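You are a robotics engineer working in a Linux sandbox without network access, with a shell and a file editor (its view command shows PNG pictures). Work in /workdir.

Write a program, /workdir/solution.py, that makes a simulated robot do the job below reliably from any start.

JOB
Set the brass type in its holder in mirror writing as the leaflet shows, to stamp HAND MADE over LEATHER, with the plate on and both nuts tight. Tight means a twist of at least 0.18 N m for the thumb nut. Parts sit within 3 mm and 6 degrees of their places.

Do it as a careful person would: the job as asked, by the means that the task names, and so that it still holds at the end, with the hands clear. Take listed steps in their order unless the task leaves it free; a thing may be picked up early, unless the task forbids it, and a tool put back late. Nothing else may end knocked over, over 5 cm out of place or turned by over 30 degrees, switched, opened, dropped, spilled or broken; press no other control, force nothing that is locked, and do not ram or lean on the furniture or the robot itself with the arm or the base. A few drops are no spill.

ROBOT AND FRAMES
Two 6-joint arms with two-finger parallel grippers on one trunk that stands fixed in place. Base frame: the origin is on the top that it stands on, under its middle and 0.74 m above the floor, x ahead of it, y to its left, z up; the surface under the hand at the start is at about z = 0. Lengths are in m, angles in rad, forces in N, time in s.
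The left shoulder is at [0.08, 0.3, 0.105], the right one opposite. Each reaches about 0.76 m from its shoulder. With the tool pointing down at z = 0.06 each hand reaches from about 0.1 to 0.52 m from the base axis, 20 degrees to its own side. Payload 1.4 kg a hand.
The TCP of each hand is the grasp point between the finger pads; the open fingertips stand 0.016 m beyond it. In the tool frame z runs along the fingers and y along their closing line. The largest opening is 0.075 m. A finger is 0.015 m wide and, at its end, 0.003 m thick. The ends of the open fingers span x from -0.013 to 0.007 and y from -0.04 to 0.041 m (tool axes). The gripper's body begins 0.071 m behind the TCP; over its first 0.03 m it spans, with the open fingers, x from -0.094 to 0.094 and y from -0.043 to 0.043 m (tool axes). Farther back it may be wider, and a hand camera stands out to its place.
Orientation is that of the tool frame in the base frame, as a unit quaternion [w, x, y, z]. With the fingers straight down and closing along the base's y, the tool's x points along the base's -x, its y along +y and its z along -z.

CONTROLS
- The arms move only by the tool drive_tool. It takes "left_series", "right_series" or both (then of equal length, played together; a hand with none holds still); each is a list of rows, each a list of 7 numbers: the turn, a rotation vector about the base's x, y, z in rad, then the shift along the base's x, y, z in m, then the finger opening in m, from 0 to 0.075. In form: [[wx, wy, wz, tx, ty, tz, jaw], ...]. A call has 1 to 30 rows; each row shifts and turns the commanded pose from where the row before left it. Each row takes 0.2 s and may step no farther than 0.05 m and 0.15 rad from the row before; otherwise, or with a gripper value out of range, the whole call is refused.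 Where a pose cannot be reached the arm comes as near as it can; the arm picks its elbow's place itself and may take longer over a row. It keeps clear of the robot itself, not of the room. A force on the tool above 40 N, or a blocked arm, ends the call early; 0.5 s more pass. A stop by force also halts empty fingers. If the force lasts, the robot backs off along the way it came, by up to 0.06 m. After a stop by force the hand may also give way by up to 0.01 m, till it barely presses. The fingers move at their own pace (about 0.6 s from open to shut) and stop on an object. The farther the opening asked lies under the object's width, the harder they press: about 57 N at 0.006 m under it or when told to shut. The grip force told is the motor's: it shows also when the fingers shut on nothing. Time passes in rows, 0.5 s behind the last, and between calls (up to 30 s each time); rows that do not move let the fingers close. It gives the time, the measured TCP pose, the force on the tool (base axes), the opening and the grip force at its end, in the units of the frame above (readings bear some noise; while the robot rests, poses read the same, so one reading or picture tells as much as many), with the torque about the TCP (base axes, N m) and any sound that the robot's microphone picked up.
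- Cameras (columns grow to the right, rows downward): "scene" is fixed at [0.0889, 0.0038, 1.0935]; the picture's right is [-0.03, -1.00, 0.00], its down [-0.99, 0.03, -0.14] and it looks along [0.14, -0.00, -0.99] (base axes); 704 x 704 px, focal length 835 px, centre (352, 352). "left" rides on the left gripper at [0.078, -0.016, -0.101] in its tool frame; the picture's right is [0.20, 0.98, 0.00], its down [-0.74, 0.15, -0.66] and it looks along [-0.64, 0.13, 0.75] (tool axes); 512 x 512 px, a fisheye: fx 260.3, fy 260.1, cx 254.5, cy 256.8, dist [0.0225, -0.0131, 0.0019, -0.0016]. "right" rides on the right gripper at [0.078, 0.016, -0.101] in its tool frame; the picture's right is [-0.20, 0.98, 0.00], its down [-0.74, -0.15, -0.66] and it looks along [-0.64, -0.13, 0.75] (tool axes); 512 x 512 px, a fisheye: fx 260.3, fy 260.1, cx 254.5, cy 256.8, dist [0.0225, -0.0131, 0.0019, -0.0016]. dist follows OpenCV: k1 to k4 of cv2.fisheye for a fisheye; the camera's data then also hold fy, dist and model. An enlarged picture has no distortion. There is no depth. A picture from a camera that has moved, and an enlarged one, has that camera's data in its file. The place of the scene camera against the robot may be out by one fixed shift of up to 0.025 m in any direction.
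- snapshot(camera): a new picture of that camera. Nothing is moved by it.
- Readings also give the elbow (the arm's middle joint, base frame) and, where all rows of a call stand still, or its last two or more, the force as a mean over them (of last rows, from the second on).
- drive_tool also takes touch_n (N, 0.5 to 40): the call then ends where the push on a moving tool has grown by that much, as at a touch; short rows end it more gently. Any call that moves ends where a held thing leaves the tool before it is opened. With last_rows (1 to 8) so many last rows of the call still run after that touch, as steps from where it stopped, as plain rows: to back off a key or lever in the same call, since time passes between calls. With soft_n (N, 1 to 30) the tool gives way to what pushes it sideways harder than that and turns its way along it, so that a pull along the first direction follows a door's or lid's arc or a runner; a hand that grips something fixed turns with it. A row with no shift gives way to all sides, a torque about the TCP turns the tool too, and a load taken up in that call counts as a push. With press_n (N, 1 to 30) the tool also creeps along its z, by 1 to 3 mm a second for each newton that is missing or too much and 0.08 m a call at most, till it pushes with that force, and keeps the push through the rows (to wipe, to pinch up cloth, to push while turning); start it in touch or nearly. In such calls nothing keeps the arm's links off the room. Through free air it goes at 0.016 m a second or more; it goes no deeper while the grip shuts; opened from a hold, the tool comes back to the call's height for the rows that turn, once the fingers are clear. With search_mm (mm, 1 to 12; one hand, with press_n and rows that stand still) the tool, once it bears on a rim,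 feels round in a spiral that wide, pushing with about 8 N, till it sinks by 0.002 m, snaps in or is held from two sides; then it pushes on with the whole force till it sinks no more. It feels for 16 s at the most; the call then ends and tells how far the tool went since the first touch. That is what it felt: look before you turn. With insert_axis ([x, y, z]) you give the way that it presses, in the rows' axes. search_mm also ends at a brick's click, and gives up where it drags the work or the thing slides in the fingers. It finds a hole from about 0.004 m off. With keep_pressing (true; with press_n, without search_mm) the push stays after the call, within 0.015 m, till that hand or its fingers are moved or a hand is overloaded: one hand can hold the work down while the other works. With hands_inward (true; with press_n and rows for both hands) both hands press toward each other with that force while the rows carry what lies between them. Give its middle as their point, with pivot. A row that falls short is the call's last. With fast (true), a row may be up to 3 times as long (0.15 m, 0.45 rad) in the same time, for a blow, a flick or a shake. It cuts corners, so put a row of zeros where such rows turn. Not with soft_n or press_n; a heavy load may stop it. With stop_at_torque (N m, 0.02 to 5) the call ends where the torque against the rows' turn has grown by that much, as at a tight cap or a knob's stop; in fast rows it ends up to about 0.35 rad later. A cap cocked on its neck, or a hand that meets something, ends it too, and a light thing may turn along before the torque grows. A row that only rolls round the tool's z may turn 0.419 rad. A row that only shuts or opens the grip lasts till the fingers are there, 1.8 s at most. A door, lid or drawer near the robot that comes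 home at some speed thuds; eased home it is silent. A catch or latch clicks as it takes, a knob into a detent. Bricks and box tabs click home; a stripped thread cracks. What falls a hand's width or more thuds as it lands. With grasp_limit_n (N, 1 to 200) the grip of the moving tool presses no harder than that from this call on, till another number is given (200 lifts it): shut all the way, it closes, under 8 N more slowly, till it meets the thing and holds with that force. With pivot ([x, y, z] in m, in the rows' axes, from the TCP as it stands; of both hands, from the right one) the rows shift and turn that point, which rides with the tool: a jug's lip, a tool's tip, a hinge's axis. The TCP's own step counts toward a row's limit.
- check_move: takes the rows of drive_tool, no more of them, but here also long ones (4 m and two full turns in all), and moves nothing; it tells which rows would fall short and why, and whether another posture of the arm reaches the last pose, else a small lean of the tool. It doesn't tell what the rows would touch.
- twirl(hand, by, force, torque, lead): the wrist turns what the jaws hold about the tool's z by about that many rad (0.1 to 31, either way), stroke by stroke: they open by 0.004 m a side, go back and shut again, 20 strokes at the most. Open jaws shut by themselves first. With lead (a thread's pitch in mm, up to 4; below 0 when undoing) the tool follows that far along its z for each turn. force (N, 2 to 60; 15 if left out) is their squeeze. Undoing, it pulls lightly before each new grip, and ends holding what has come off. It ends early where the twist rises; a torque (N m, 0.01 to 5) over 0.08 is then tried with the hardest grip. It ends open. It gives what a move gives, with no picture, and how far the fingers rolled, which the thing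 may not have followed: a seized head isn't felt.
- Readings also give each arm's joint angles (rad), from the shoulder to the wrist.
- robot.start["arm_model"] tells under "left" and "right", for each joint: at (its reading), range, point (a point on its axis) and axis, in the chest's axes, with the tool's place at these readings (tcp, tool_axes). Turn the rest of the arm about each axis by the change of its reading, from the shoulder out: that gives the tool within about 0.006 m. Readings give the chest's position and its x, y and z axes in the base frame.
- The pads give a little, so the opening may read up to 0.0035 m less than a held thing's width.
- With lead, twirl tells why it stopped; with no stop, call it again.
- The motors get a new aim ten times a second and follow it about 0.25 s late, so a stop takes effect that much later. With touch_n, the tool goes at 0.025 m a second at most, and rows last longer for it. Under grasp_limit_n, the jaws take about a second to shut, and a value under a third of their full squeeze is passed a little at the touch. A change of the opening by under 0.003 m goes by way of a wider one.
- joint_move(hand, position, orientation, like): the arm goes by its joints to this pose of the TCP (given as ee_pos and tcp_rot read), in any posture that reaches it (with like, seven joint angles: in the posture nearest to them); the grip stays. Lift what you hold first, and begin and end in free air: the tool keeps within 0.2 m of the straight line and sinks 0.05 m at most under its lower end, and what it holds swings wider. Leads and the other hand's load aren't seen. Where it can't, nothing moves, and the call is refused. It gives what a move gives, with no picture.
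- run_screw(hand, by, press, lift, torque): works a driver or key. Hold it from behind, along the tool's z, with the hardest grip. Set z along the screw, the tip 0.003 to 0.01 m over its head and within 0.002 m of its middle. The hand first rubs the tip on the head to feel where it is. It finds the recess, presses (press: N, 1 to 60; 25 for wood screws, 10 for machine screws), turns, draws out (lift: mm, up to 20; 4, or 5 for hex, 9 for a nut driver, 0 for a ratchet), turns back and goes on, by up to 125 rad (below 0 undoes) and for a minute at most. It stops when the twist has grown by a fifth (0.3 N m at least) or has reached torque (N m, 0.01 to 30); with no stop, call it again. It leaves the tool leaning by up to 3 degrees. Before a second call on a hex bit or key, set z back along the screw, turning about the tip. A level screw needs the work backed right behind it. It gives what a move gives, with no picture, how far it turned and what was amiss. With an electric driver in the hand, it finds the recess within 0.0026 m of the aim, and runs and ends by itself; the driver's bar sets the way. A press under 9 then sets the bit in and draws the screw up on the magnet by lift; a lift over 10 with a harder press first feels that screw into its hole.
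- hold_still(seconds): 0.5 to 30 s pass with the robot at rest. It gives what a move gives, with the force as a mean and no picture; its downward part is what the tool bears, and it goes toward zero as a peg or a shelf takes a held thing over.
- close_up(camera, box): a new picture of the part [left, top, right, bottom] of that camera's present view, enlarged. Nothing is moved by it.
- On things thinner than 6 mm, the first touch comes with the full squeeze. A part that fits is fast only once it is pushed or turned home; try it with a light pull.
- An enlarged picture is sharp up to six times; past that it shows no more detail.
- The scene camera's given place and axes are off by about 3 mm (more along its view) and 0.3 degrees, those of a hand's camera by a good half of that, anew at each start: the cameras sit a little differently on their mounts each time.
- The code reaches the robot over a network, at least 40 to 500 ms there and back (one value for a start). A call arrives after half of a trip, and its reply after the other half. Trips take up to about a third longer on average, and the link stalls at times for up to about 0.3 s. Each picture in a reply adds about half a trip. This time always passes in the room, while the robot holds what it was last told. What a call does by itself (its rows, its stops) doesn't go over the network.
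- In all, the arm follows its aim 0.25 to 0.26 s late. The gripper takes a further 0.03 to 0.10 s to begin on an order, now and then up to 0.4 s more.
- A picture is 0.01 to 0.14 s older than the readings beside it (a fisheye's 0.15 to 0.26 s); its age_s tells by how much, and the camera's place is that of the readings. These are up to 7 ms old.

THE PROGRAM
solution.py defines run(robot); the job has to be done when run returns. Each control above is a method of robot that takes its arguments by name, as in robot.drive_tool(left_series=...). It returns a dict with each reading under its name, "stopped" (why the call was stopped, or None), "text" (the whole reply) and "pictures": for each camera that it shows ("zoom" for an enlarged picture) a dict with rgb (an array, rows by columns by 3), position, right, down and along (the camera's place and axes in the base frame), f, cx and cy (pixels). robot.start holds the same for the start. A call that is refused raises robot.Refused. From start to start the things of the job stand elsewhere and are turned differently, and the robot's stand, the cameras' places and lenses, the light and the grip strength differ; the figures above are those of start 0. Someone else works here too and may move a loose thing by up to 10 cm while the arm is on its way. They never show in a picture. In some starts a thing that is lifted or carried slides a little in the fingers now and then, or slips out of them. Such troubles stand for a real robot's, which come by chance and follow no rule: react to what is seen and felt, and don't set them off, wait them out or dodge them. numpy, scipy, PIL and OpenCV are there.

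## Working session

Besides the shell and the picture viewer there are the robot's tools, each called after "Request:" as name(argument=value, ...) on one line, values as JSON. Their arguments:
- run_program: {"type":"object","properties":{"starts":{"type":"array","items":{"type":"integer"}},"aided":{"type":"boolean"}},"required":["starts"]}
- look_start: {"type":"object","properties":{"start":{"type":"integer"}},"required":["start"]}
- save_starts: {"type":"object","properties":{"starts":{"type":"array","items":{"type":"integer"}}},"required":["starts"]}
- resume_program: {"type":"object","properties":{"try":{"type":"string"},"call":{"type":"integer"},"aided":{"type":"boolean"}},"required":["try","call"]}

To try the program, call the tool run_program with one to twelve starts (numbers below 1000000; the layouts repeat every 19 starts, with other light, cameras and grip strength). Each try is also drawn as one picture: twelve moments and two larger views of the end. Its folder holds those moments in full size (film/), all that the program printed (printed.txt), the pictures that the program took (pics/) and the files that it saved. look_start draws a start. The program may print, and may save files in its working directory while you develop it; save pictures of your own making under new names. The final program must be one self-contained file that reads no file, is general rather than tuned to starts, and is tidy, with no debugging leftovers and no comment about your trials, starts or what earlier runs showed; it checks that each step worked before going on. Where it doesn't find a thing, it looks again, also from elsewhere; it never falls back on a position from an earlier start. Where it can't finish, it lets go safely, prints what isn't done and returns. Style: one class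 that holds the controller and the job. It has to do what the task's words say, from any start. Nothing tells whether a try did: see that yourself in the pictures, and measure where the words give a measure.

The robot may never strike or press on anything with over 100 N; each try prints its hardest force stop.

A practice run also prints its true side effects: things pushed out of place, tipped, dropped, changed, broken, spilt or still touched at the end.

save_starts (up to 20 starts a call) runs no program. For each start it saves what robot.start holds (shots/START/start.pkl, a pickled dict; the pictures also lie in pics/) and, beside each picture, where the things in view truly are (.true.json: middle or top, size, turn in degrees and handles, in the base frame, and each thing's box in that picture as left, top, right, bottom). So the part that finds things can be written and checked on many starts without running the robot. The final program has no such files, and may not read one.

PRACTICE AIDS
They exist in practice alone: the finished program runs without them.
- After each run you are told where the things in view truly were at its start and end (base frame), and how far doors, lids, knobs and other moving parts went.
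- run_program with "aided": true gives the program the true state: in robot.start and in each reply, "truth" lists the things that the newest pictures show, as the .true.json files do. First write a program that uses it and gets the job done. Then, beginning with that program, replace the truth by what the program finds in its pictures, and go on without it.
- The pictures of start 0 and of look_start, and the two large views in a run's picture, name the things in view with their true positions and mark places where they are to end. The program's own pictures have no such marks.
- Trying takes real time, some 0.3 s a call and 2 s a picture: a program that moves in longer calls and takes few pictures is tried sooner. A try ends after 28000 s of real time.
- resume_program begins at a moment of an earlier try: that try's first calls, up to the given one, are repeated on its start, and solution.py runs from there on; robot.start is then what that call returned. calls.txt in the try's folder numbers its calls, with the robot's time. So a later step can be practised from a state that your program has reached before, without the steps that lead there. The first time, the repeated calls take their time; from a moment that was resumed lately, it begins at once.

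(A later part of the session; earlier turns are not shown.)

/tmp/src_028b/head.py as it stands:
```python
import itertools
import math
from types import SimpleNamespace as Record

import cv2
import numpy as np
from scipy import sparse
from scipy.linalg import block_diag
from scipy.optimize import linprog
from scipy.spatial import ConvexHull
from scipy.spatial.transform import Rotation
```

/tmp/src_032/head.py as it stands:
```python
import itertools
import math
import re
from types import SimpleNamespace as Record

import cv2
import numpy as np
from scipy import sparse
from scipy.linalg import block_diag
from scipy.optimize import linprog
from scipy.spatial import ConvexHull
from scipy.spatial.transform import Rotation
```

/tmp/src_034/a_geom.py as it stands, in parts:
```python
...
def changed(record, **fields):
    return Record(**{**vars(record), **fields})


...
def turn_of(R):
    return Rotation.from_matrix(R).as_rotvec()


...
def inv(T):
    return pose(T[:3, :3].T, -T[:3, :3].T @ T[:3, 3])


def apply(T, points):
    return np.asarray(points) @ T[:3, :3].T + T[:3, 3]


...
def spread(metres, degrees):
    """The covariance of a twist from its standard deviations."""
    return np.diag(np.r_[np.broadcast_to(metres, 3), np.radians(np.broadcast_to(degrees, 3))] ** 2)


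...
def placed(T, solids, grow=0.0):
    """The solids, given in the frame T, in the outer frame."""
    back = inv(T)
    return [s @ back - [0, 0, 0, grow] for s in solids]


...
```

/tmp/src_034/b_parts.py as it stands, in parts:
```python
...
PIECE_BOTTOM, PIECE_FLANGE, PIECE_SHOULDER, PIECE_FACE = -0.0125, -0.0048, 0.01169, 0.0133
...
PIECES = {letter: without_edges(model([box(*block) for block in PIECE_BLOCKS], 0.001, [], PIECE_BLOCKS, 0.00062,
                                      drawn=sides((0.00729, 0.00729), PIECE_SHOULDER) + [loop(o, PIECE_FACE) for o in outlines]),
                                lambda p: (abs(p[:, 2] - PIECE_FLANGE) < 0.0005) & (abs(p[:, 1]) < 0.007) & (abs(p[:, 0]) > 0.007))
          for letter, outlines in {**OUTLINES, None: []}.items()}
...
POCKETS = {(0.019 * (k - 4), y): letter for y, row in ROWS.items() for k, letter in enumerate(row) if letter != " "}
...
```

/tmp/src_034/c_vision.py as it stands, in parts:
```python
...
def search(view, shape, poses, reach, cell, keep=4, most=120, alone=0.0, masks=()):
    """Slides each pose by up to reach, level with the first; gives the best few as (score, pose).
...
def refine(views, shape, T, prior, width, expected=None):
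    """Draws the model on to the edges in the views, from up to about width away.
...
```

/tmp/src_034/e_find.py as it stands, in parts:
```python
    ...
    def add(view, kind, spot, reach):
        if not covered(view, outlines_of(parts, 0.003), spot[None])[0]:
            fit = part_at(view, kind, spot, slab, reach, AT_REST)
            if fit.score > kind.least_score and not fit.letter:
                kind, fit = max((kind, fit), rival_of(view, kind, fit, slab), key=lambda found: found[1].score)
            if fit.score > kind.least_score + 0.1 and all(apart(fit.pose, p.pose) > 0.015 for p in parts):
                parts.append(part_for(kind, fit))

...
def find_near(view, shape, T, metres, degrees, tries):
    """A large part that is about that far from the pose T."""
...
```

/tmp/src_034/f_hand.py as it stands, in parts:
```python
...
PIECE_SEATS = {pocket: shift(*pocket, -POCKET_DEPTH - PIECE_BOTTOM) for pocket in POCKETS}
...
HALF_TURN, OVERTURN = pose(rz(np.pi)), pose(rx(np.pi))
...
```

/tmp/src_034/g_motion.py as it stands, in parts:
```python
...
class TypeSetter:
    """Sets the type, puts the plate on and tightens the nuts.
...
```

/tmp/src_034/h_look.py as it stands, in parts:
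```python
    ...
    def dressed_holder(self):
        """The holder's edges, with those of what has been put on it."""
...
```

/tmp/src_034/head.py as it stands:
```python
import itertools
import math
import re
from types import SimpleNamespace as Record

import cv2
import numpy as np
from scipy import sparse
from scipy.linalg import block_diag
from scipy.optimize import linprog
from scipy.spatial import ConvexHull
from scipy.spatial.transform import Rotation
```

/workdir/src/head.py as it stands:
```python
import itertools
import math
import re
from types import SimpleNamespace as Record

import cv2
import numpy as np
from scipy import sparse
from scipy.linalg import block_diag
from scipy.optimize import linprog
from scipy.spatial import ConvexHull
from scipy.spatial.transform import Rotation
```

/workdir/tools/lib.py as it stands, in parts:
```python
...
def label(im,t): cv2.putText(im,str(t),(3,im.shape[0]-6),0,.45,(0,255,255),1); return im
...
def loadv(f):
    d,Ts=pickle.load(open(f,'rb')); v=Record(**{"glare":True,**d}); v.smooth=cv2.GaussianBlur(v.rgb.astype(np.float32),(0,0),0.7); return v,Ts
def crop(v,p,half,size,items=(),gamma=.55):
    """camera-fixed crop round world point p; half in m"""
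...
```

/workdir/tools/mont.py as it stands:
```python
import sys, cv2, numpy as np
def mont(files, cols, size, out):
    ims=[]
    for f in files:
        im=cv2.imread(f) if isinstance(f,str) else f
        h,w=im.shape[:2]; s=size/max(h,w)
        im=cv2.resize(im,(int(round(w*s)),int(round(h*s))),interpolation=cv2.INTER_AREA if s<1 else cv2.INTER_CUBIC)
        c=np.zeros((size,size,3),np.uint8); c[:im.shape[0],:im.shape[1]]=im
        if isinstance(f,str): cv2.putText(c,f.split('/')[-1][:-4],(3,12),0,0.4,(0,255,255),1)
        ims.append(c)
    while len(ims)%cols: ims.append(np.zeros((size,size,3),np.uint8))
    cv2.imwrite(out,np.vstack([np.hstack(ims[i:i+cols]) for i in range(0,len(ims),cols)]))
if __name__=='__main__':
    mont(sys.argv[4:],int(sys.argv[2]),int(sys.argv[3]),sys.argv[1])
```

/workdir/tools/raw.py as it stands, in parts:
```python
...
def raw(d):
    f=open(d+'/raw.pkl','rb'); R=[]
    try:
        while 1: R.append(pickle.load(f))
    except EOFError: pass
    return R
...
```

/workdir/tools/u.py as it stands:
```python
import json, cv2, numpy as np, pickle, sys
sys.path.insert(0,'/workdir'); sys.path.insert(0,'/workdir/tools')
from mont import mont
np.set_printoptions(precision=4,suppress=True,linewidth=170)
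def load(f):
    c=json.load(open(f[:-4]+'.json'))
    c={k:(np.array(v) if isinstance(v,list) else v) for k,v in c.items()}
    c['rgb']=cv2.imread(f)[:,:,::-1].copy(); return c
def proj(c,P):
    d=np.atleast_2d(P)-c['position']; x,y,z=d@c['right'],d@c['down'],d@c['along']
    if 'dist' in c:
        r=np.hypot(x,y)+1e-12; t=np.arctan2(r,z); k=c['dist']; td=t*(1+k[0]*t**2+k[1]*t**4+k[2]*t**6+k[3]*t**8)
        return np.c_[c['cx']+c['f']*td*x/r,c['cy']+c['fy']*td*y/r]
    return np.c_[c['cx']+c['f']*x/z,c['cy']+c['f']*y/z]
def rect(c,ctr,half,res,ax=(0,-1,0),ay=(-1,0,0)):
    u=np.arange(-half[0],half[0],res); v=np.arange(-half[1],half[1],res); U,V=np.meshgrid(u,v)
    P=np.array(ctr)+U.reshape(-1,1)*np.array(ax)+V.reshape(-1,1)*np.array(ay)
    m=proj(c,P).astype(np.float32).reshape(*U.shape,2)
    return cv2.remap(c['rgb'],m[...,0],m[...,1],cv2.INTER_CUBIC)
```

View /tmp/m1.png

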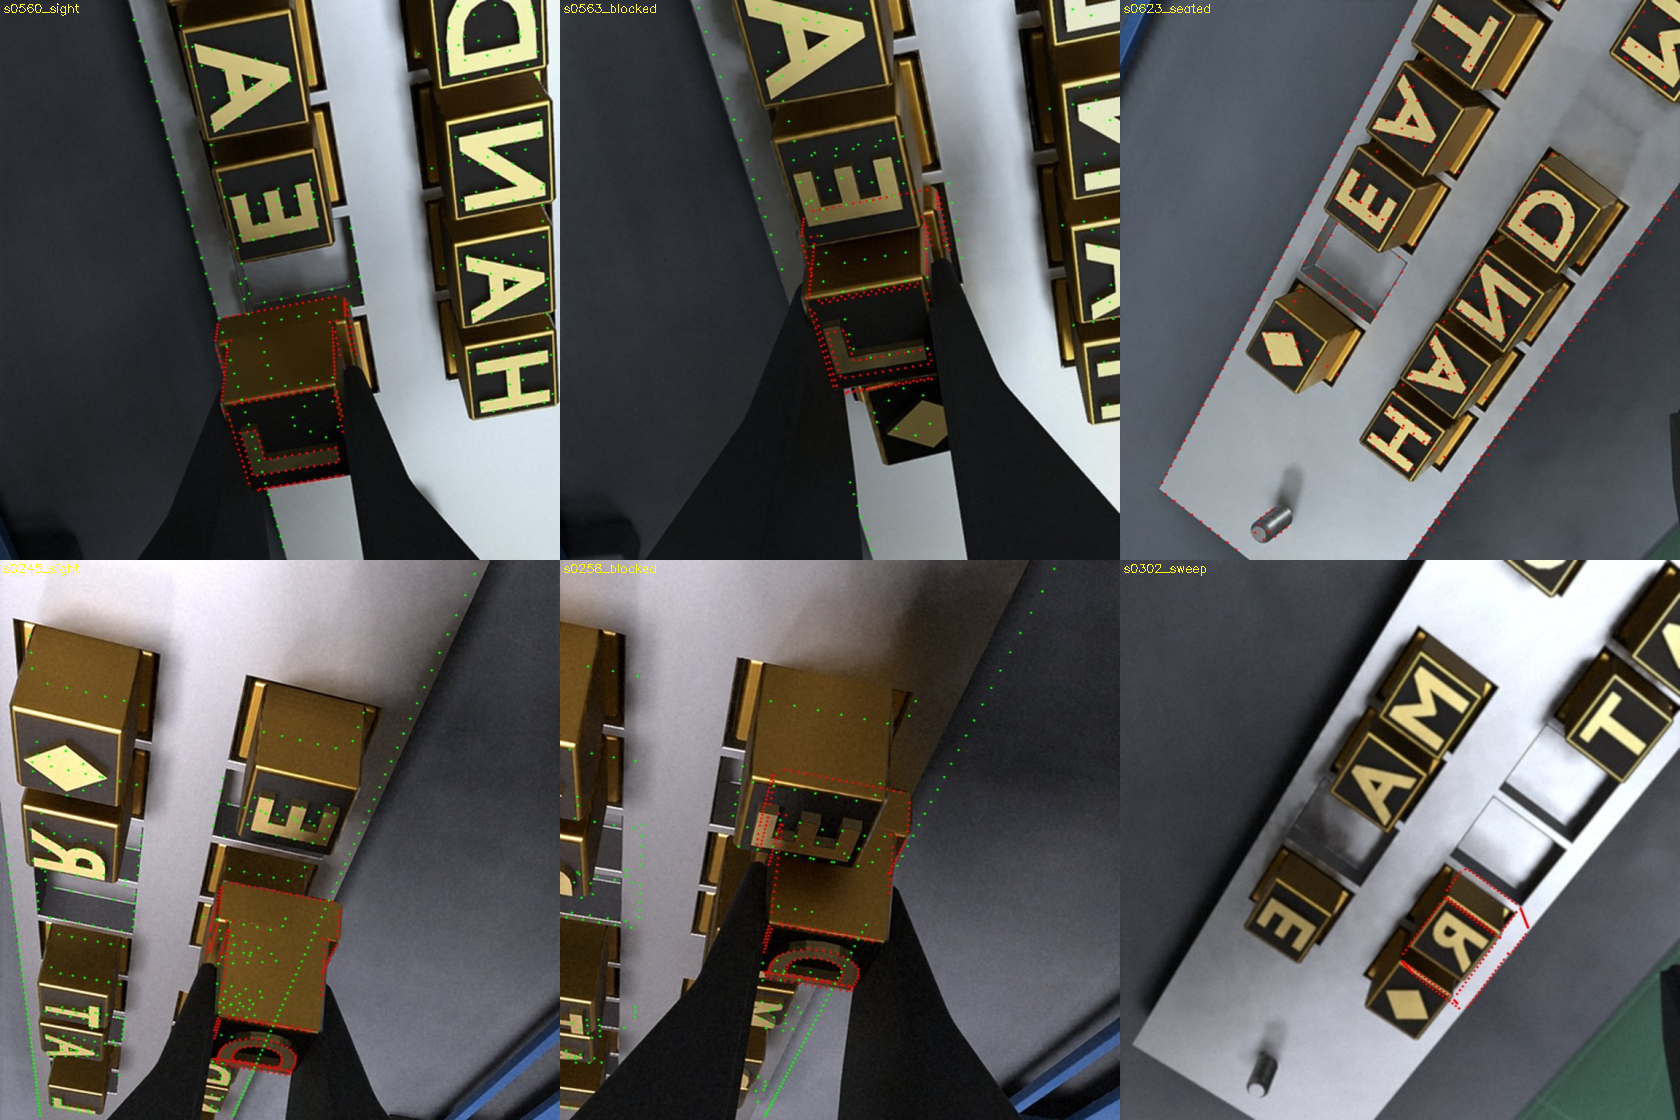

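```bash
cd /workdir && cat tools/ease.py; cat > /tmp/es.py <<'E'
import re,sys,glob,collections
import numpy as np
rows=[]
for d in sorted(glob.glob('runs/034_*')+glob.glob('runs/028_*')):
    filled=set(); cur=None; arm=None
    for l in open(d+'/log.txt'):
        w=l.split()
        if len(w)<3: continue
        if w[2]=='take': arm=w[4]
        m=re.search(r'seat \(([-\d.e]+), ([-\d.]+)\) pitch (\S+) side \S+ head (\S+)',l)
        if m and abs(float(m[2]))>0.01:
            p=(round(float(m[1])/0.019),np.sign(float(m[2])))
            cur=dict(d=d[5:],n=w[0],p=p,nb=((p[0]-1,p[1]) in filled)+2*((p[0]+1,p[1]) in filled),pitch=int(float(m[3])),head=int(float(m[4])),arm=arm,z=[],c=[]); rows.append(cur)
        if w[2]=='over' and cur is not None and '(' in l: cur['c'].append(l[l.index('('):].strip().replace(' ',''))
        if w[2]=='eased' and cur is not None:
            v=[float(x) for x in re.search(r'\[(.*)\]',l)[1].split()]; cur['z'].append(v[2])
            if v[2]<2.8: filled.add(cur['p'])
by=collections.defaultdict(list)
for r in rows:
    if r['z']: by[r['nb']].append(len(r['z']) if r['z'][-1]<2.8 else 9)
for k,v in sorted(by.items()): print(k,len(v),sorted(collections.Counter(v).items()))
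for r in rows:
    if len(r['z'])>2: print(r['d'],r['n'],r['p'][0],int(r['p'][1]),'nb',r['nb'],r['arm'],r['pitch'],r['head'],r['z'])
E
python3 /tmp/es.py
```

```text
import re,sys,glob,numpy as np
for d in sorted(glob.glob('/workdir/runs/%s_start*'%sys.argv[1])):
    L=open(d+'/log.txt').read().split('\n'); out=[];cur=None;n=0;first=0
    for l in L:
        p=l.split(' ',2)
        if len(p)<3: continue
        t=p[2]
        if t.startswith('take'): who=t.split()[1:3]
        if t.startswith('seat ('): cur=[p[0],who[0],who[1][0],t[5:].replace('pitch','p').replace('side','s').replace('head','h')]; out.append(cur)
        if t.startswith('over') and cur and 'miss' not in t: cur.append('o'+re.sub(r'\s+',' ',t[5:]).replace('[ ','['))
        if t.startswith('eased') and cur: cur.append('e'+re.sub(r'\s+',' ',t[6:]).replace('[ ','['))
    out=[c for c in out if len(c)>4]
    one=[c for c in out if len(c)==6]
    z=np.array([[float(v) for v in c[5][2:-1].split()] for c in one]); o=np.array([[float(v) for v in c[4][2:c[4].index(']')].split()] for c in one])
    print('==',d[-11:],len(out),'first time',len(one),'z end',np.percentile(z[:,2],[10,50,90,100]).round(1),'over z',np.percentile(o[:,2],[0,50,100]),'xy sd',o[:,:2].std(0).round(1))
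    for c in out:
        if len(c)>6: print('  ',' '.join(c)[:420])
0 171 [(1, 161), (2, 8), (3, 1), (4, 1)]
1 59 [(1, 51), (2, 2), (3, 4), (9, 2)]
2 49 [(1, 45), (2, 4)]
3 93 [(1, 81), (2, 2), (3, 1), (6, 1), (9, 8)]
028_start44 284 -1 1 nb 1 right 28 -90 [5.4, 4.9, -2.7]
028_start46 400 0 -1 nb 3 right 21 -90 [8.9, 8.5, 9.1, 11.8, 11.1]
028_start48 176 -1 1 nb 1 right 30 -91 [5.5, 2.0, 1.8]
028_start48 335 2 1 nb 1 right 28 -91 [5.7, 5.6, -1.9]
028_start50 169 3 1 nb 1 left 28 94 [5.4, 6.2, -0.5]
034_start209 316 -1 1 nb 1 right 29 -91 [5.3, 3.8, 2.8]
034_start210 89 -4 -1 nb 0 right 29 180 [7.0, 7.2, -0.4]
034_start221 517 0 -1 nb 3 right 28 -87 [8.1, 8.6, 0.6]
034_start221 556 3 -1 nb 3 right -1 -86 [6.0, 6.3, 6.3, 5.9, 6.5, 6.3, 6.0]
034_start221 629 3 -1 nb 3 right 1 93 [4.7, 5.4, 6.0, 7.2, 5.8, 5.8, 7.0]
034_start221 701 3 -1 nb 3 right 13 -87 [5.9, 5.8, 5.3, 5.2, 4.2, 4.4, 5.5]
034_start221 775 3 -1 nb 3 right 0 94 [5.9, 6.2, 6.4, 6.6, 6.9, 7.2, 6.8]
034_start221 846 3 -1 nb 3 right 0 -87 [7.0, 5.5, 6.6, 5.6, 6.2, 5.3, 5.5]
034_start223 200 4 -1 nb 1 right 19 -90 [3.6, 5.6, 7.5, 6.3, 6.2, 6.3, 7.0]
034_start223 350 2 -1 nb 3 right -13 -90 [4.4, 3.4, 3.6, 2.9, 2.9, 3.3, 3.4]
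034_start223 543 2 -1 nb 3 right 8 -89 [3.8, 3.1, 3.2, 3.4, 3.3, 2.1]
034_start225 141 -2 1 nb 0 right 27 -90 [5.2, 5.5, 5.8, -1.0]
034_start227 242 -3 1 nb 3 left 27 91 [7.0, 6.2, 6.0, 5.3, 5.0, 6.1, 5.0]
```

```bash
cd /workdir && ls runs/034_start221 | grep blocked.jpg | tr '\n' ' '; python3 tools/mont.py /tmp/m1.png 4 440 $(ls runs/034_start221/*blocked.jpg | sed -n '4p;5p;6p;10p;11p;12p;17p;18p;19p;24p;25p;32p'); cat tools/raw.py | head -20
```

```text
s0191_blocked.jpg s0522_blocked.jpg s0527_blocked.jpg s0563_blocked.jpg s0568_blocked.jpg s0573_blocked.jpg s0578_blocked.jpg s0583_blocked.jpg s0588_blocked.jpg s0593_blocked.jpg s0635_blocked.jpg s0640_blocked.jpg s0645_blocked.jpg s0650_blocked.jpg s0655_blocked.jpg s0660_blocked.jpg s0665_blocked.jpg s0708_blocked.jpg s0713_blocked.jpg s0718_blocked.jpg s0723_blocked.jpg s0728_blocked.jpg s0733_blocked.jpg s0738_blocked.jpg s0781_blocked.jpg s0786_blocked.jpg s0791_blocked.jpg s0796_blocked.jpg s0801_blocked.jpg s0806_blocked.jpg s0811_blocked.jpg s0853_blocked.jpg s0858_blocked.jpg s0863_blocked.jpg s0868_blocked.jpg s0873_blocked.jpg s0878_blocked.jpg s0883_blocked.jpg import pickle,sys
def raw(d):
    f=open(d+'/raw.pkl','rb'); R=[]
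    try:
        while 1: R.append(pickle.load(f))
    except EOFError: pass
    return R
def extra(r): return ' | '.join(l for l in r['text'].split('\n') if not l.startswith(('left_','right_','time_s','chest')) and 'joints allow' not in l)
if __name__=='__main__':
    R=raw(sys.argv[1]); a,b=(int(sys.argv[2]),int(sys.argv[3])) if len(sys.argv)>2 else (0,10**9)
    for n,k,kw,r in R:
        if a<=n<=b and k=='drive_tool':
            s='left' if 'left_series' in kw else 'right'; e=extra(r)
            if len(sys.argv)>2 or e: print(n,s,len(kw[s+'_series']),r['time_s'],r[s+'_ee_pos'],r[s+'_contact_force'],r[s+'_grip_width'],e[:250])
```

View /tmp/m1.png

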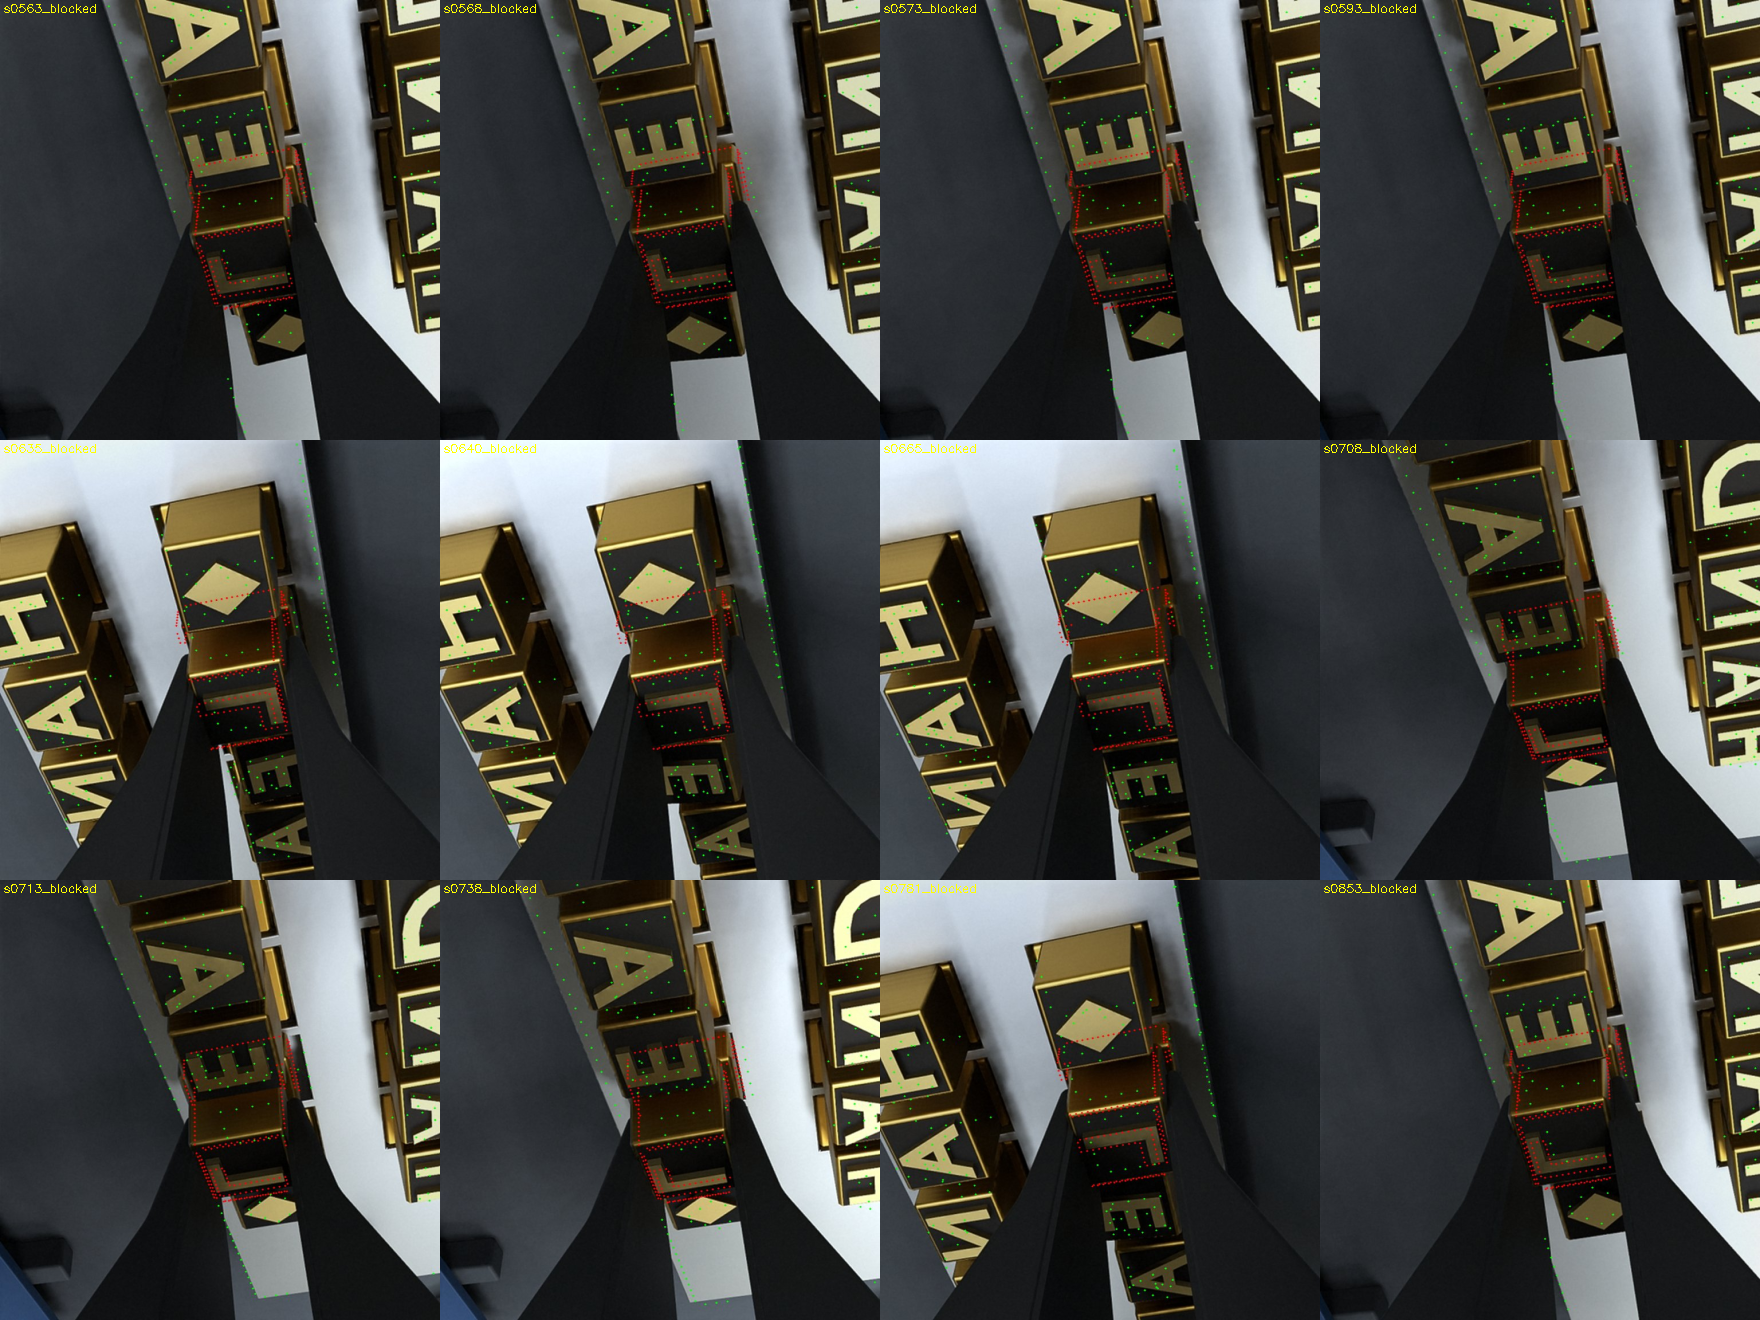

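```bash
cd /workdir && cat tools/lib.py | head -40; grep -n "def refine" -A32 src/c_vision.py; grep -n "def find_near" -A16 src/e_find.py src/c_vision.py; grep -n "def with_edges" -A8 src/*.py; sed -n 1,87p src/b_parts.py | grep -n -iE "piece|pocket" 
```

```text
import os; os.environ['OMP_NUM_THREADS']='1'; os.environ['OPENBLAS_NUM_THREADS']='1'
import glob, sys, pickle, json, time
sys.path.insert(0,'/workdir/tools')
from mont import mont
from u import load
_src=''.join(open(_f).read() for _f in ['/workdir/src/head.py']+sorted(glob.glob('/workdir/src/[a-z]_*.py')))
_f='/tmp/cat_src.py'; open(_f,'w').write(_src); exec(compile(_src,_f,'exec'))
def quatR(q): return Rotation.from_quat([q[1],q[2],q[3],q[0]]).as_matrix()
def draw(view,shape,T,size=400,pad=1.3,im=None,col=(0,255,0)):
    P,_,_=seen_edges(view,shape,T); P=P if len(P) else shape.points; uv=pixels(view,apply(T,P)); ok=in_view(view,uv)
    if ok.any(): uv=uv[ok]
    c=(uv.min(0)+uv.max(0))/2; h=max((uv.max(0)-uv.min(0)).max()/2*pad,10); s=size/(2*h)
    M=np.array([[s,0,size/2-s*c[0]],[0,s,size/2-s*c[1]]]); im=cv2.warpAffine(np.ascontiguousarray(view.rgb[:,:,::-1]),M,(size,size),flags=cv2.INTER_CUBIC)
    im=(255*(im/255.)**0.75).astype(np.uint8)
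    for p in uv@M[:,:2].T+M[:,2]: cv2.circle(im,tuple(np.round(p*8).astype(int)),7,(0,0,255),-1,cv2.LINE_AA,3)
    return im
def label(im,t): cv2.putText(im,str(t),(3,im.shape[0]-6),0,.45,(0,255,255),1); return im
def closed(o,z): return at_height(np.r_[o,o[:1]],z)

np.set_printoptions(precision=4,suppress=True,linewidth=170)
def scenes(): return dict(sorted({int(f.split('start')[1].split('/')[0]):f for f in glob.glob('/workdir/runs/00[78]_start*/log.pkl')}.items()))
MMDEG=np.array([1e3]*3+[180/np.pi]*3); VERB=[0]
def note(*a):
    if VERB[0]: print(*a,flush=True)
def shot(*a): pass
def tool_note(T): return 'pitch %.0f side %.0f head %.0f'%(np.degrees(math.atan2(-T[2,0],-T[2,2])),np.degrees(math.asin(T[2,1])),np.degrees(math.atan2(T[1,0],T[0,0])))
def loadv(f):
    d,Ts=pickle.load(open(f,'rb')); v=Record(**{"glare":True,**d}); v.smooth=cv2.GaussianBlur(v.rgb.astype(np.float32),(0,0),0.7); return v,Ts
def crop(v,p,half,size,items=(),gamma=.55):
    """camera-fixed crop round world point p; half in m"""
    c=pixels(v,np.array([p]))[0]; s=size/(2*half/pixel_size(v,p)); M=np.array([[s,0,size/2-s*c[0]],[0,s,size/2-s*c[1]]])
    im=cv2.warpAffine(np.ascontiguousarray(v.rgb[:,:,::-1]),M,(size,size),flags=cv2.INTER_CUBIC); im=(255*(im/255.)**gamma).astype(np.uint8)
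    for (shape,T),col in zip(items,[(0,0,255),(0,255,0)]*9):
        P,_,ex=seen_edges(v,shape,T)
        for q,e in zip(pixels(v,apply(T,P))@M[:,:2].T+M[:,2],ex): cv2.circle(im,tuple(np.round(q*8).astype(int)),8,col if e==1 else (255,255,0),-1,cv2.LINE_AA,3)
    return im
196:def refine(views, shape, T, prior, width, expected=None):
197-    """Draws the model on to the edges in the views, from up to about width away.
198-
199-    prior is the covariance of the pose round expected. Gives the pose, its covariance
200-    and the share of the model's edges that were found.
201-    """
202-    expected = T if expected is None else expected
203-    fine = max(0.00018, min(pixel_size(v, T[:3, 3]) for v in views))
204-    widths, stiffness = np.geomspace(max(width, fine), fine, 5), np.linalg.inv(prior)
205-    for w in [widths[0], *widths, fine]:
206-        offset, clear, exact, J = map(np.concatenate,
207-                                      zip(*(measure_edges(v, T, *seen_edges(v, shape, T), w) for v in views)))
208-        if len(offset) < 12:
209-            return Record(pose=T, cov=prior, share=0.0, count=0)
210-        x, away = np.zeros(6), twist_of(inv(T) @ expected)
211-        for _ in range(4):
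212-            trust = clear * (exact if w < 0.0005 else 1) / (1 + ((offset - J @ x) / (0.7 * w)) ** 2) ** 2 / w ** 2
213-            information = J.T @ (J * trust[:, None]) + stiffness
214-            x = np.linalg.solve(information, J.T @ (trust * offset) + stiffness @ away)
215-        T = T @ twist(x)
216-    found = (abs(offset - J @ x) < 1.2 * fine + 0.0003 * (1 - exact)) * np.minimum(clear / 0.3, 1)
217-    return Record(pose=T, cov=np.linalg.inv(information), share=float(found.mean()), count=len(offset))
218-
219-
220-def best_of(fits):
221-    return max(fits, key=lambda fit: fit.share, default=Record(share=0.0))
222-
223-
224-def upright_spread(T, metres, degrees):
225-    """A covariance given along the world's axes, for a part with the pose T."""
226-    A = adjoint(pose(T[:3, :3].T))
227-    return A @ spread(metres, degrees) @ A.T
228-
src/e_find.py:369:def find_near(view, shape, T, metres, degrees, tries):
src/e_find.py-370-    """A large part that is about that far from the pose T."""
src/e_find.py-371-    guesses = np.r_[np.zeros((1, 4)), np.random.default_rng(0).normal(size=(tries, 4))]
src/e_find.py-372-    poses = [shift(z=metres * g[0]) @ T @ pose(turn(np.radians(degrees) * g[1:])) for g in guesses]
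src/e_find.py-373-    cell = max(pixel_size(view, T[:3, 3]), metres / 8)
src/e_find.py-374-    return best_of(refine([view], shape, B, spread(metres, degrees), 2.5 * cell, T)
src/e_find.py-375-                   for _, B in search(view, shape, poses, 3 * metres, cell, 2 + tries // 40))
src/e_find.py-376-
src/e_find.py-377-
src/e_find.py-378-def on_bars(T, slab):
src/e_find.py-379-    """Whether a plate with this pose lies level on its bars."""
src/e_find.py-380-    return angle(T[:3, 2], UP) < 0.04 and apart(T, slab @ PLATE_ON_BARS) < 0.025
src/e_find.py-381-
src/e_find.py-382-
src/e_find.py-383-def find_plate(view, tiles, slab, doubted, least):
src/e_find.py-384-    """The plate, on its bars or wherever else it has come to lie, if it fits by at least that share; or None."""
src/e_find.py-385-    fits, middle_bar = [], box_corners(np.linspace(-0.1, 0.1, 15), (0,), (0,))
src/a_geom.py:221:def with_edges(shape, lines, step, solids):
src/a_geom.py-222-    """The shape with more sharp edges, and with more solids that hide some of them."""
src/a_geom.py-223-    more = model(solids, step, lines) if lines else None
src/a_geom.py-224-    names = PER_POINT if more else ()
src/a_geom.py-225-    return changed(shape, cores=shape.cores + placed(np.eye(4), solids, -0.0004),
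src/a_geom.py-226-                   **{name: np.concatenate([getattr(shape, name), getattr(more, name)]) for name in names})
24:# A piece of type: the origin is in its middle, z points to its face and y to the letter's head.
25:PIECE_BOTTOM, PIECE_FLANGE, PIECE_SHOULDER, PIECE_FACE = -0.0125, -0.0048, 0.01169, 0.0133
26:PIECE_BLOCKS = [((-0.00782, 0.00782), (-0.00981, 0.00981), (PIECE_BOTTOM, PIECE_FLANGE)),
27:                ((-0.0078, 0.0078), (-0.00785, 0.00785), (PIECE_FLANGE, PIECE_SHOULDER))]
28:LETTER_FIELD = box((-0.006, 0.006), (-0.006, 0.006), (PIECE_SHOULDER, PIECE_FACE))
29:PIECE_CORNERS = np.vstack([box_corners(*block) for block in PIECE_BLOCKS])
30:PIECES = {letter: without_edges(model([box(*block) for block in PIECE_BLOCKS], 0.001, [], PIECE_BLOCKS, 0.00062,
31:                                      drawn=sides((0.00729, 0.00729), PIECE_SHOULDER) + [loop(o, PIECE_FACE) for o in outlines]),
32:                                lambda p: (abs(p[:, 2] - PIECE_FLANGE) < 0.0005) & (abs(p[:, 1]) < 0.007) & (abs(p[:, 0]) > 0.007))
38:POCKETS = {(0.019 * (k - 4), y): letter for y, row in ROWS.items() for k, letter in enumerate(row) if letter != " "}
39:POCKET_HALF, POCKET_DEPTH = (0.0085, 0.0105), 0.008
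45:               + [side for c in POCKETS for side in sides(POCKET_HALF, 0, c)]
48:               sunk=[side for c in POCKETS for side in sides(POCKET_HALF, -POCKET_DEPTH, c)],
49:               openings=[rectangle(POCKET_HALF, c) for c in POCKETS])
51:MIDDLE_POCKET = model([], 0.001, sides(POCKET_HALF, 0, (0, -0.017))[::2])      # the row opposite has its gap here
86:PIECE_RESTS = [np.eye(3), ry(np.pi / 2), rx(np.radians(97)), rx(np.pi)]
```

```bash
cd /workdir && cat > /tmp/bl.py <<'E'
exec(open('tools/lib.py').read())
from raw import raw
import re
def go(d,a,b):
    R={n:(k,kw,r) for n,k,kw,r in raw(d)}
    log=open(d+'/log.txt').read().split('\n')
    for f in sorted(glob.glob(d+'/v*_blocked.pkl')):
        n=int(f.split('/v')[-1][:4])
        if not a<=n<=b: continue
        st=max(s for s in glob.glob(d+'/state*.pkl') if int(s[-8:-4])<n); S=pickle.load(open(st,'rb'))
        v,(T,H)=loadv(f)
        job=Record(filled=S['filled'],plate_on=False,nuts_on={})
        seatl=[l for l in log if ' seat (' in l and int(l.split()[0])<n][-1]; m=re.search(r'seat \(([-\d.e]+), ([-\d.]+)\)',seatl); p=min(POCKETS,key=lambda p:abs(p[0]-float(m[1]))+abs(p[1]-float(m[2])))
        cor=[l for l in log if ' over ' in l and int(l.split()[0])<n][-1].split(']')[-1]
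        others=[s for o in job.filled for s in placed(H@PIECE_SEATS[o],PIECES[None].solids,-0.0005)]
        fp=refine([changed(v,blockers=v.blockers+others)],PIECES[POCKETS[p]],T,spread(0.0005,1.5),0.001)
        fh=find_near(changed(v,blockers=v.blockers+placed(T,PIECES[None].solids,0.0007)),TypeSetter.dressed_holder(job),H,0.003,0.7,20)
        seat=PIECE_SEATS[p]
        def foot(T,H):
            X=inv(H@seat)@T; X=X@(HALF_TURN if X[0,0]<0 else np.eye(4)); return np.r_[(apply(X,(0,0,PIECE_BOTTOM))-(0,0,PIECE_BOTTOM))*1000,np.degrees(turn_of(X[:3,:3]))].round(1)
        k,kw,r=R[n-1]; s='left' if 'left_series' in kw else 'right'; k0,kw0,r0=R[n-2]
        F=H[:3,:3].T@(np.array(r[s+'_contact_force'])-r0[s+'_contact_force'])
        print(n,cor,'read',foot(T,H),'seen',foot(fp.pose,fh.pose),'%.2f %.2f'%(fp.share,fh.share),'dF',F.round(0),'w',r[s+'_grip_width'])
go('runs/034_start221',500,740); go('runs/034_start227',200,300); go('runs/034_start223',190,600)
E
python3 /tmp/bl.py
```

```text
522  (-1, -1) read [ 3.1  2.3  8.1  0.3 -1.  -0.4] seen [ 2.1  2.8  9.2  0.6 -4.1  0.2] 0.81 0.74 dF [-2.  1.  7.] w 0.0151
527  (-1, 1) read [ 1.7 -3.6  8.6 -1.6 -0.5 -0.2] seen [ 1.9 -3.   9.1 -1.4 -2.4  0.1] 0.79 0.75 dF [-1.  3.  5.] w 0.0151
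563  (-1, -1) read [ 3.  -1.   6.  -0.6 -0.8  0.1] seen [ 0.7 -0.5  6.4  0.1 -2.2  0.5] 0.93 0.75 dF [-0. -1.  4.] w 0.0151
568  (-1, 1) read [ 0.8 -0.5  6.3 -1.1 -0.1  0.2] seen [ 0.4  1.   6.8  0.2 -1.3  1. ] 0.90 0.68 dF [0. 1. 4.] w 0.0151
573  (1, -1) read [ 2.2 -1.6  6.3 -0.9 -0.6  0.2] seen [ 0.7 -1.   6.5 -0.1 -2.2  0.4] 0.95 0.73 dF [ 1. -2.  5.] w 0.0151
578  (1, 1) read [ 0.5 -1.3  5.9 -1.3 -0.3  0.2] seen [-0.3  0.4  7.3 -0.2 -1.6  0.9] 0.93 0.69 dF [0. 1. 6.] w 0.0151
583  (-1, -1) read [ 3.4 -0.5  6.5 -0.9 -0.7  0.3] seen [ 0.6 -0.1  6.5  0.4 -1.8  0.7] 0.93 0.70 dF [ 1. -2.  6.] w 0.0151
588  (-1, 1) read [ 0.2 -1.4  6.3 -1.2 -0.  -0.2] seen [-1.  -0.4  6.5 -0.1 -0.8  0.1] 0.90 0.68 dF [-0.  2.  5.] w 0.0151
593  (1, -1) read [ 1.3 -1.2  6.  -0.8 -0.3 -0.4] seen [-0.3 -0.4  6.2  0.1 -1.1  0.1] 0.94 0.64 dF [1. 0. 6.] w 0.0151
635  (-1, 1) read [-0.8  0.7  4.7 -0.5 -0.3  0.2] seen [ 0.1  1.7  6.6 -0.4 -0.4  0.1] 0.75 0.83 dF [-1.  2.  4.] w 0.0151
640  (-1, -1) read [ 0.3  0.9  5.4 -0.1 -0.4 -0.3] seen [-0.4  1.3  6.1  0.6 -0.2 -0.6] 0.78 0.74 dF [-1. -0.  5.] w 0.0151
645  (1, -1) read [-0.7  0.3  6.  -0.7 -0.6 -0.1] seen [-1.5  1.   6.2 -1.1  0.8 -0.4] 0.80 0.73 dF [-0. -1.  5.] w 0.0151
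650  (-1, 1) read [ 1.4 -0.5  7.2 -1.  -0.6  0.4] seen [ 2.   1.1  8.1 -0.7  0.5  0.4] 0.81 0.70 dF [-3.  2.  5.] w 0.0151
655  (-1, -1) read [ 0.2  0.4  5.8 -0.7 -0.6 -0. ] seen [-1.3  0.8  6.6 -1.5  0.7 -0.2] 0.79 0.73 dF [-1. -1.  5.] w 0.0151
660  (1, -1) read [-0.4  0.   5.8 -0.5 -0.3 -0.1] seen [-1.5  1.   6.2 -0.6  1.  -0.5] 0.80 0.69 dF [-1.  1.  6.] w 0.0151
665  (-1, 1) read [ 1.6 -0.8  7.1 -1.4 -1.   0.2] seen [ 2.6  0.3  8.4 -0.6 -0.3  0.6] 0.79 0.82 dF [-1.  4.  6.] w 0.0151
708  (-1, 1) read [ 0.4 -0.1  6.  -0.7 -0.5  0.1] seen [ 1.   1.4  5.6 -0.8 -1.7 -0. ] 0.84 0.60 dF [-0.  2.  2.] w 0.0151
713  (-1, -1) read [ 1.6 -1.8  5.8 -0.8 -0.5 -0.4] seen [ 0.4 -1.8  6.3 -0.7 -1.8 -0.4] 0.98 0.69 dF [-0.  0.  5.] w 0.0151
718  (1, 1) read [ 0.3 -0.3  5.3 -0.8 -0.2 -0.1] seen [ 1.7  0.9  5.5 -0.7 -1.5  0.2] 0.88 0.65 dF [-1.  2.  5.] w 0.0151
723  (1, -1) read [ 2.6 -0.3  5.2 -0.8 -0.7 -0.4] seen [-0.1  0.1  6.2  0.4 -2.1 -0.3] 0.95 0.69 dF [-1. -1.  5.] w 0.0151
728  (-1, 1) read [ 2.4 -1.9  4.2 -1.2 -0.8 -0. ] seen [ 2.8 -0.7  4.9 -0.6 -2.3  0.5] 0.95 0.68 dF [1. 2. 4.] w 0.0151
733  (-1, -1) read [ 3.9 -0.8  4.4 -0.5 -1.4  0.1] seen [ 2.4 -0.7  5.   0.4 -2.8  0.1] 0.92 0.73 dF [-0.  1.  7.] w 0.0151
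738  (1, 1) read [ 0.3 -1.   5.5 -1.1 -0.  -0.2] seen [ 2.4  0.5  5.1 -0.6 -1.3  0.8] 0.88 0.66 dF [-2.  1.  6.] w 0.0151
248  (1, -1) read [ 0.8  1.5  7.   0.5 -0.4  0.1] seen [ 4.5 -0.2  5.6  0.4 -0.   0.2] 0.90 0.79 dF [-2. -1.  1.] w 0.0152
253  (-1, -1) read [ 3.3 -1.3  6.2  0.2 -0.8 -0.1] seen [ 5.4 -1.2  6.7 -0.4 -3.5 -0.7] 0.89 0.79 dF [-2. -1.  1.] w 0.0152
258  (-1, 1) read [ 3.3  3.6  6.   0.6 -1.3 -0.2] seen [ 2.7  6.4  6.3  1.1 -0.4  0.3] 0.86 0.86 dF [-1.  0.  3.] w 0.0152
263  (1, -1) read [ 2.2  1.1  5.3  0.8 -0.7  0.2] seen [ 4.   0.1  5.1  0.7 -0.1 -0.1] 0.85 0.80 dF [-2. -2.  2.] w 0.0152
268  (-1, -1) read [ 3.5 -0.3  5.   0.3 -1.  -0.4] seen [ 4.4  0.   5.2  0.2 -0.7 -0.7] 0.88 0.82 dF [-1. -2.  1.] w 0.0152
273  (-1, 1) read [ 3.5  5.2  6.1  0.8 -1.2  0.2] seen [ 2.9  7.7  6.5  1.  -0.4  0.7] 0.87 0.91 dF [2. 3. 5.] w 0.0152
278  (1, -1) read [ 1.6  1.6  5.   0.7 -0.8  0.2] seen [ 5.   0.   5.7  0.9 -3.4 -0.2] 0.94 0.81 dF [-2. -2.  3.] w 0.0152
206  (1, -1) read [-1.2  0.4  3.6  0.4  0.8  0.1] seen [-2.4 -0.   4.   0.4  1.7 -0.1] 0.85 0.80 dF [ 2. -0.  7.] w 0.0148
211  (1, 1) read [ 0.5  1.6  5.6  0.6  0.  -0.4] seen [-0.3  1.9  7.2  0.6  1.2 -0.9] 0.99 0.83 dF [ 0. -0.  7.] w 0.0148
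216  (-1, -1) read [-1.2 -1.6  7.5  0.   0.5  0. ] seen [-2.2 -2.1  8.6  1.8  1.7 -0.4] 0.98 0.84 dF [ 3. -3. 13.] w 0.0148
221  (-1, 1) read [-0.2 -1.3  6.3 -0.4  0.2 -0.4] seen [ 0.3 -1.9  7.7 -0.6  1.6 -0.3] 0.96 0.78 dF [ 1. -0. 14.] w 0.0148
226  (1, -1) read [-0.4  2.3  6.2  0.4  0.3 -0.5] seen [-1.6  1.5  6.7  0.5  1.3 -0.8] 0.97 0.86 dF [ 2. -2. 11.] w 0.0148
231  (1, 1) read [-0.2  1.   6.3  0.4  0.4 -0.6] seen [-0.5  0.9  7.1 -0.   1.4 -1.1] 0.86 0.86 dF [ 0. -1. 11.] w 0.0148
236  (-1, -1) read [-1.1  0.4  7.   0.3  0.5  0.2] seen [-2.2 -0.6  8.9  0.4  1.3 -0.3] 0.99 0.78 dF [ 3. -4. 14.] w 0.0148
357  (1, -1) read [ 1.9 -1.2  4.4  0.2 -0.1  0.3] seen [ 1.6 -1.4  4.9  1.5  0.5 -0.4] 0.96 0.73 dF [-1. -2.  6.] w 0.0148
362  (1, 1) read [-1.4  1.   3.4  0.1  0.6  0. ] seen [-1.2  1.9  4.   0.2  1.3 -0. ] 0.77 0.72 dF [-1. -0.  4.] w 0.0148
367  (-1, 1) read [-1.3  1.2  3.6  0.2  0.5 -0.1] seen [-0.9  1.8  4.3  0.2  0.9 -0. ] 0.78 0.73 dF [-3.  1.  4.] w 0.0148
372  (-1, -1) read [-0.6  1.3  2.9  0.9  0.   0.3] seen [-0.8  1.   4.6  3.5  0.4 -0.3] 0.91 0.71 dF [-1. -1.  6.] w 0.0148
377  (1, -1) read [-0.8  1.2  2.9  0.8  0.6  0.1] seen [-1.   0.6  4.2  2.2  1.1 -0.3] 0.97 0.70 dF [ 2. -2.  5.] w 0.0148
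382  (1, 1) read [-1.4  1.4  3.3 -0.   0.7  0. ] seen [-1.2  1.9  3.8  0.4  1.5 -0.3] 0.79 0.73 dF [-1.  0.  6.] w 0.0148
387  (-1, 1) read [-1.7  1.7  3.4  0.5  0.7  0.1] seen [-1.1  1.9  4.2  0.7  1.4 -0.1] 0.77 0.71 dF [-2.  0.  6.] w 0.0148
549  (-1, 1) read [-2.1  0.9  3.8  0.1  0.6  0. ] seen [-1.9  1.2  4.1  1.3  1.5 -0.5] 0.96 0.68 dF [-1.  1.  4.] w 0.0152
554  (-1, -1) read [-1.1  2.   3.1  0.5  0.7 -0.3] seen [-1.8  1.1  3.9  1.7  1.5 -0.3] 0.96 0.70 dF [ 1. -0.  6.] w 0.0152
559  (1, -1) read [-1.3  1.1  3.2  0.5  0.6 -0.4] seen [-1.9  0.6  3.8  1.6  1.9 -0.5] 0.95 0.67 dF [ 2. -2.  6.] w 0.0152
564  (1, 1) read [-1.3  1.4  3.4  0.2  0.6 -0. ] seen [-2.2  1.9  3.7 -0.1  2.  -0.2] 0.75 0.73 dF [ 1. -0.  5.] w 0.0152
569  (-1, 1) read [-1.7  1.3  3.3  0.4  0.7 -0.1] seen [-2.2  1.9  3.8 -0.   2.  -0.2] 0.75 0.73 dF [1. 0. 8.] w 0.0152
```

```bash
cd /workdir && cat > /tmp/bl2.py <<'E'
exec(open('tools/lib.py').read())
ims=[]
for d,n in (('221',563),('221',578),('221',640),('221',650),('227',263),('223',367)):
    v,(T,H)=loadv(f'runs/034_start{d}/v{n:04d}_blocked.pkl')
    ims.append(label(crop(v,T[:3,3],0.024,600,gamma=.45),f'{d} {n}'))
cv2.imwrite('/tmp/m1.png',np.vstack([np.hstack(ims[:3]),np.hstack(ims[3:])]))
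E
python3 /tmp/bl2.py; grep -c . runs/034_start221/log.txt; for s in 209 210 211 212 214 216 221 222 223 224 225 227; do echo $s $(grep ' width ' runs/034_start$s/log.txt | grep 'of 15.9' | awk '{print $4}' | sort -n | awk '{a[NR]=$1} END{print a[1],a[int(NR/2)],a[NR]}') z: $(grep eased runs/034_start$s/log.txt | tr -d '[]' | awk '$6<2.8{print $6}' | tr '\n' ' '); done
```

```text
1041
209 14.8 14.9 15.3 z: -2.2 -1.8 -2.2 -1.9 -1.7 -0. 1.3 -1.4 -1.2 -0.2 -2. -0.6 -0.1 -2.1 -0.5 -1.1
210 14.9 14.9 19.1 z: -2.2 -0.5 -0.4 -1.7 -0.6 -1.7 -2. -0.8 1.2 -1.6 -0.4 0. -0.9 -0.8 -0.6 -1.2 1.4
211 14.8 15.1 18.7 z: -0.3 -0.6 0.1 0.5 -1.4 0. 0.4 -1.5 0.2 -1.1 -1.1 1.6 -1.8 -0.3 -0.1 -0.3 -0.
212 14.8 15.0 18.8 z: -1.1 -1.2 -1.6 0.4 -0. -1.5 -0.4 0.5 -0.2 -0.2 -0.9 -1.2 -0.1 -2.1 -0.4 0.1 -1.1
214 14.9 15.1 15.1 z: -0.7 -0.8 0.2 -0.1 -1.2 -1.4 0.1 1.9 -1.3 -1.5 0.6 0.1 -0.6 -1.3 0.2 -0.7 -0.6
216 15.0 15.0 15.4 z: -1.3 -0.9 -0.1 -1.1 -0.6 -0.6 -0.8 -0.9 -1.7 -1.7 -0.8 -1.4 -1.2 -1.1 -0.9 -1.7 -1.
221 14.8 15.1 19.0 z: -0.9 0.9 1.5 1.3 -1. -0.6 -0.4 -1.4 0.1 0.8 0.4 0.1 -0.3 1.3 0.6
222 14.8 15.0 18.9 z: -1.3 -1.5 -2.8 -1.5 -2.1 -2.4 -1.6 -3. 0.3 -0.5 0.2 -0.6 -1.6 -0.9 -0.2 -1. -0.4
223 14.8 15.2 15.2 z: -1.8 -2.3 -0.7 -0.6 -1.1 -0.6 -0.8 -1.6 -0.6 -1.3 0.3 -1.8 -0.8 2.1 -1.5
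224 14.8 15.1 15.1 z: -1.3 -0.7 -1.8 1.1 -2.6 -1.1 -2. -1.1 -0.5 -0.8 2.4 -0.7 -0.3 -1.3 -0. -0.4 -1.
225 15.0 15.2 15.2 z: -0.9 -0.4 -1.4 -1. -1.3 -1.2 0.7 0.7 -0.3 -0.3 2. -0.8 -1.6 -1.2 -0.8 -1.5 -1.5
227 13.3 15.2 15.2 z: 0.9 -1. -0.3 -0.8 -0.4 -0.5 0.7 -0.7 0. 1.9 0.6
```

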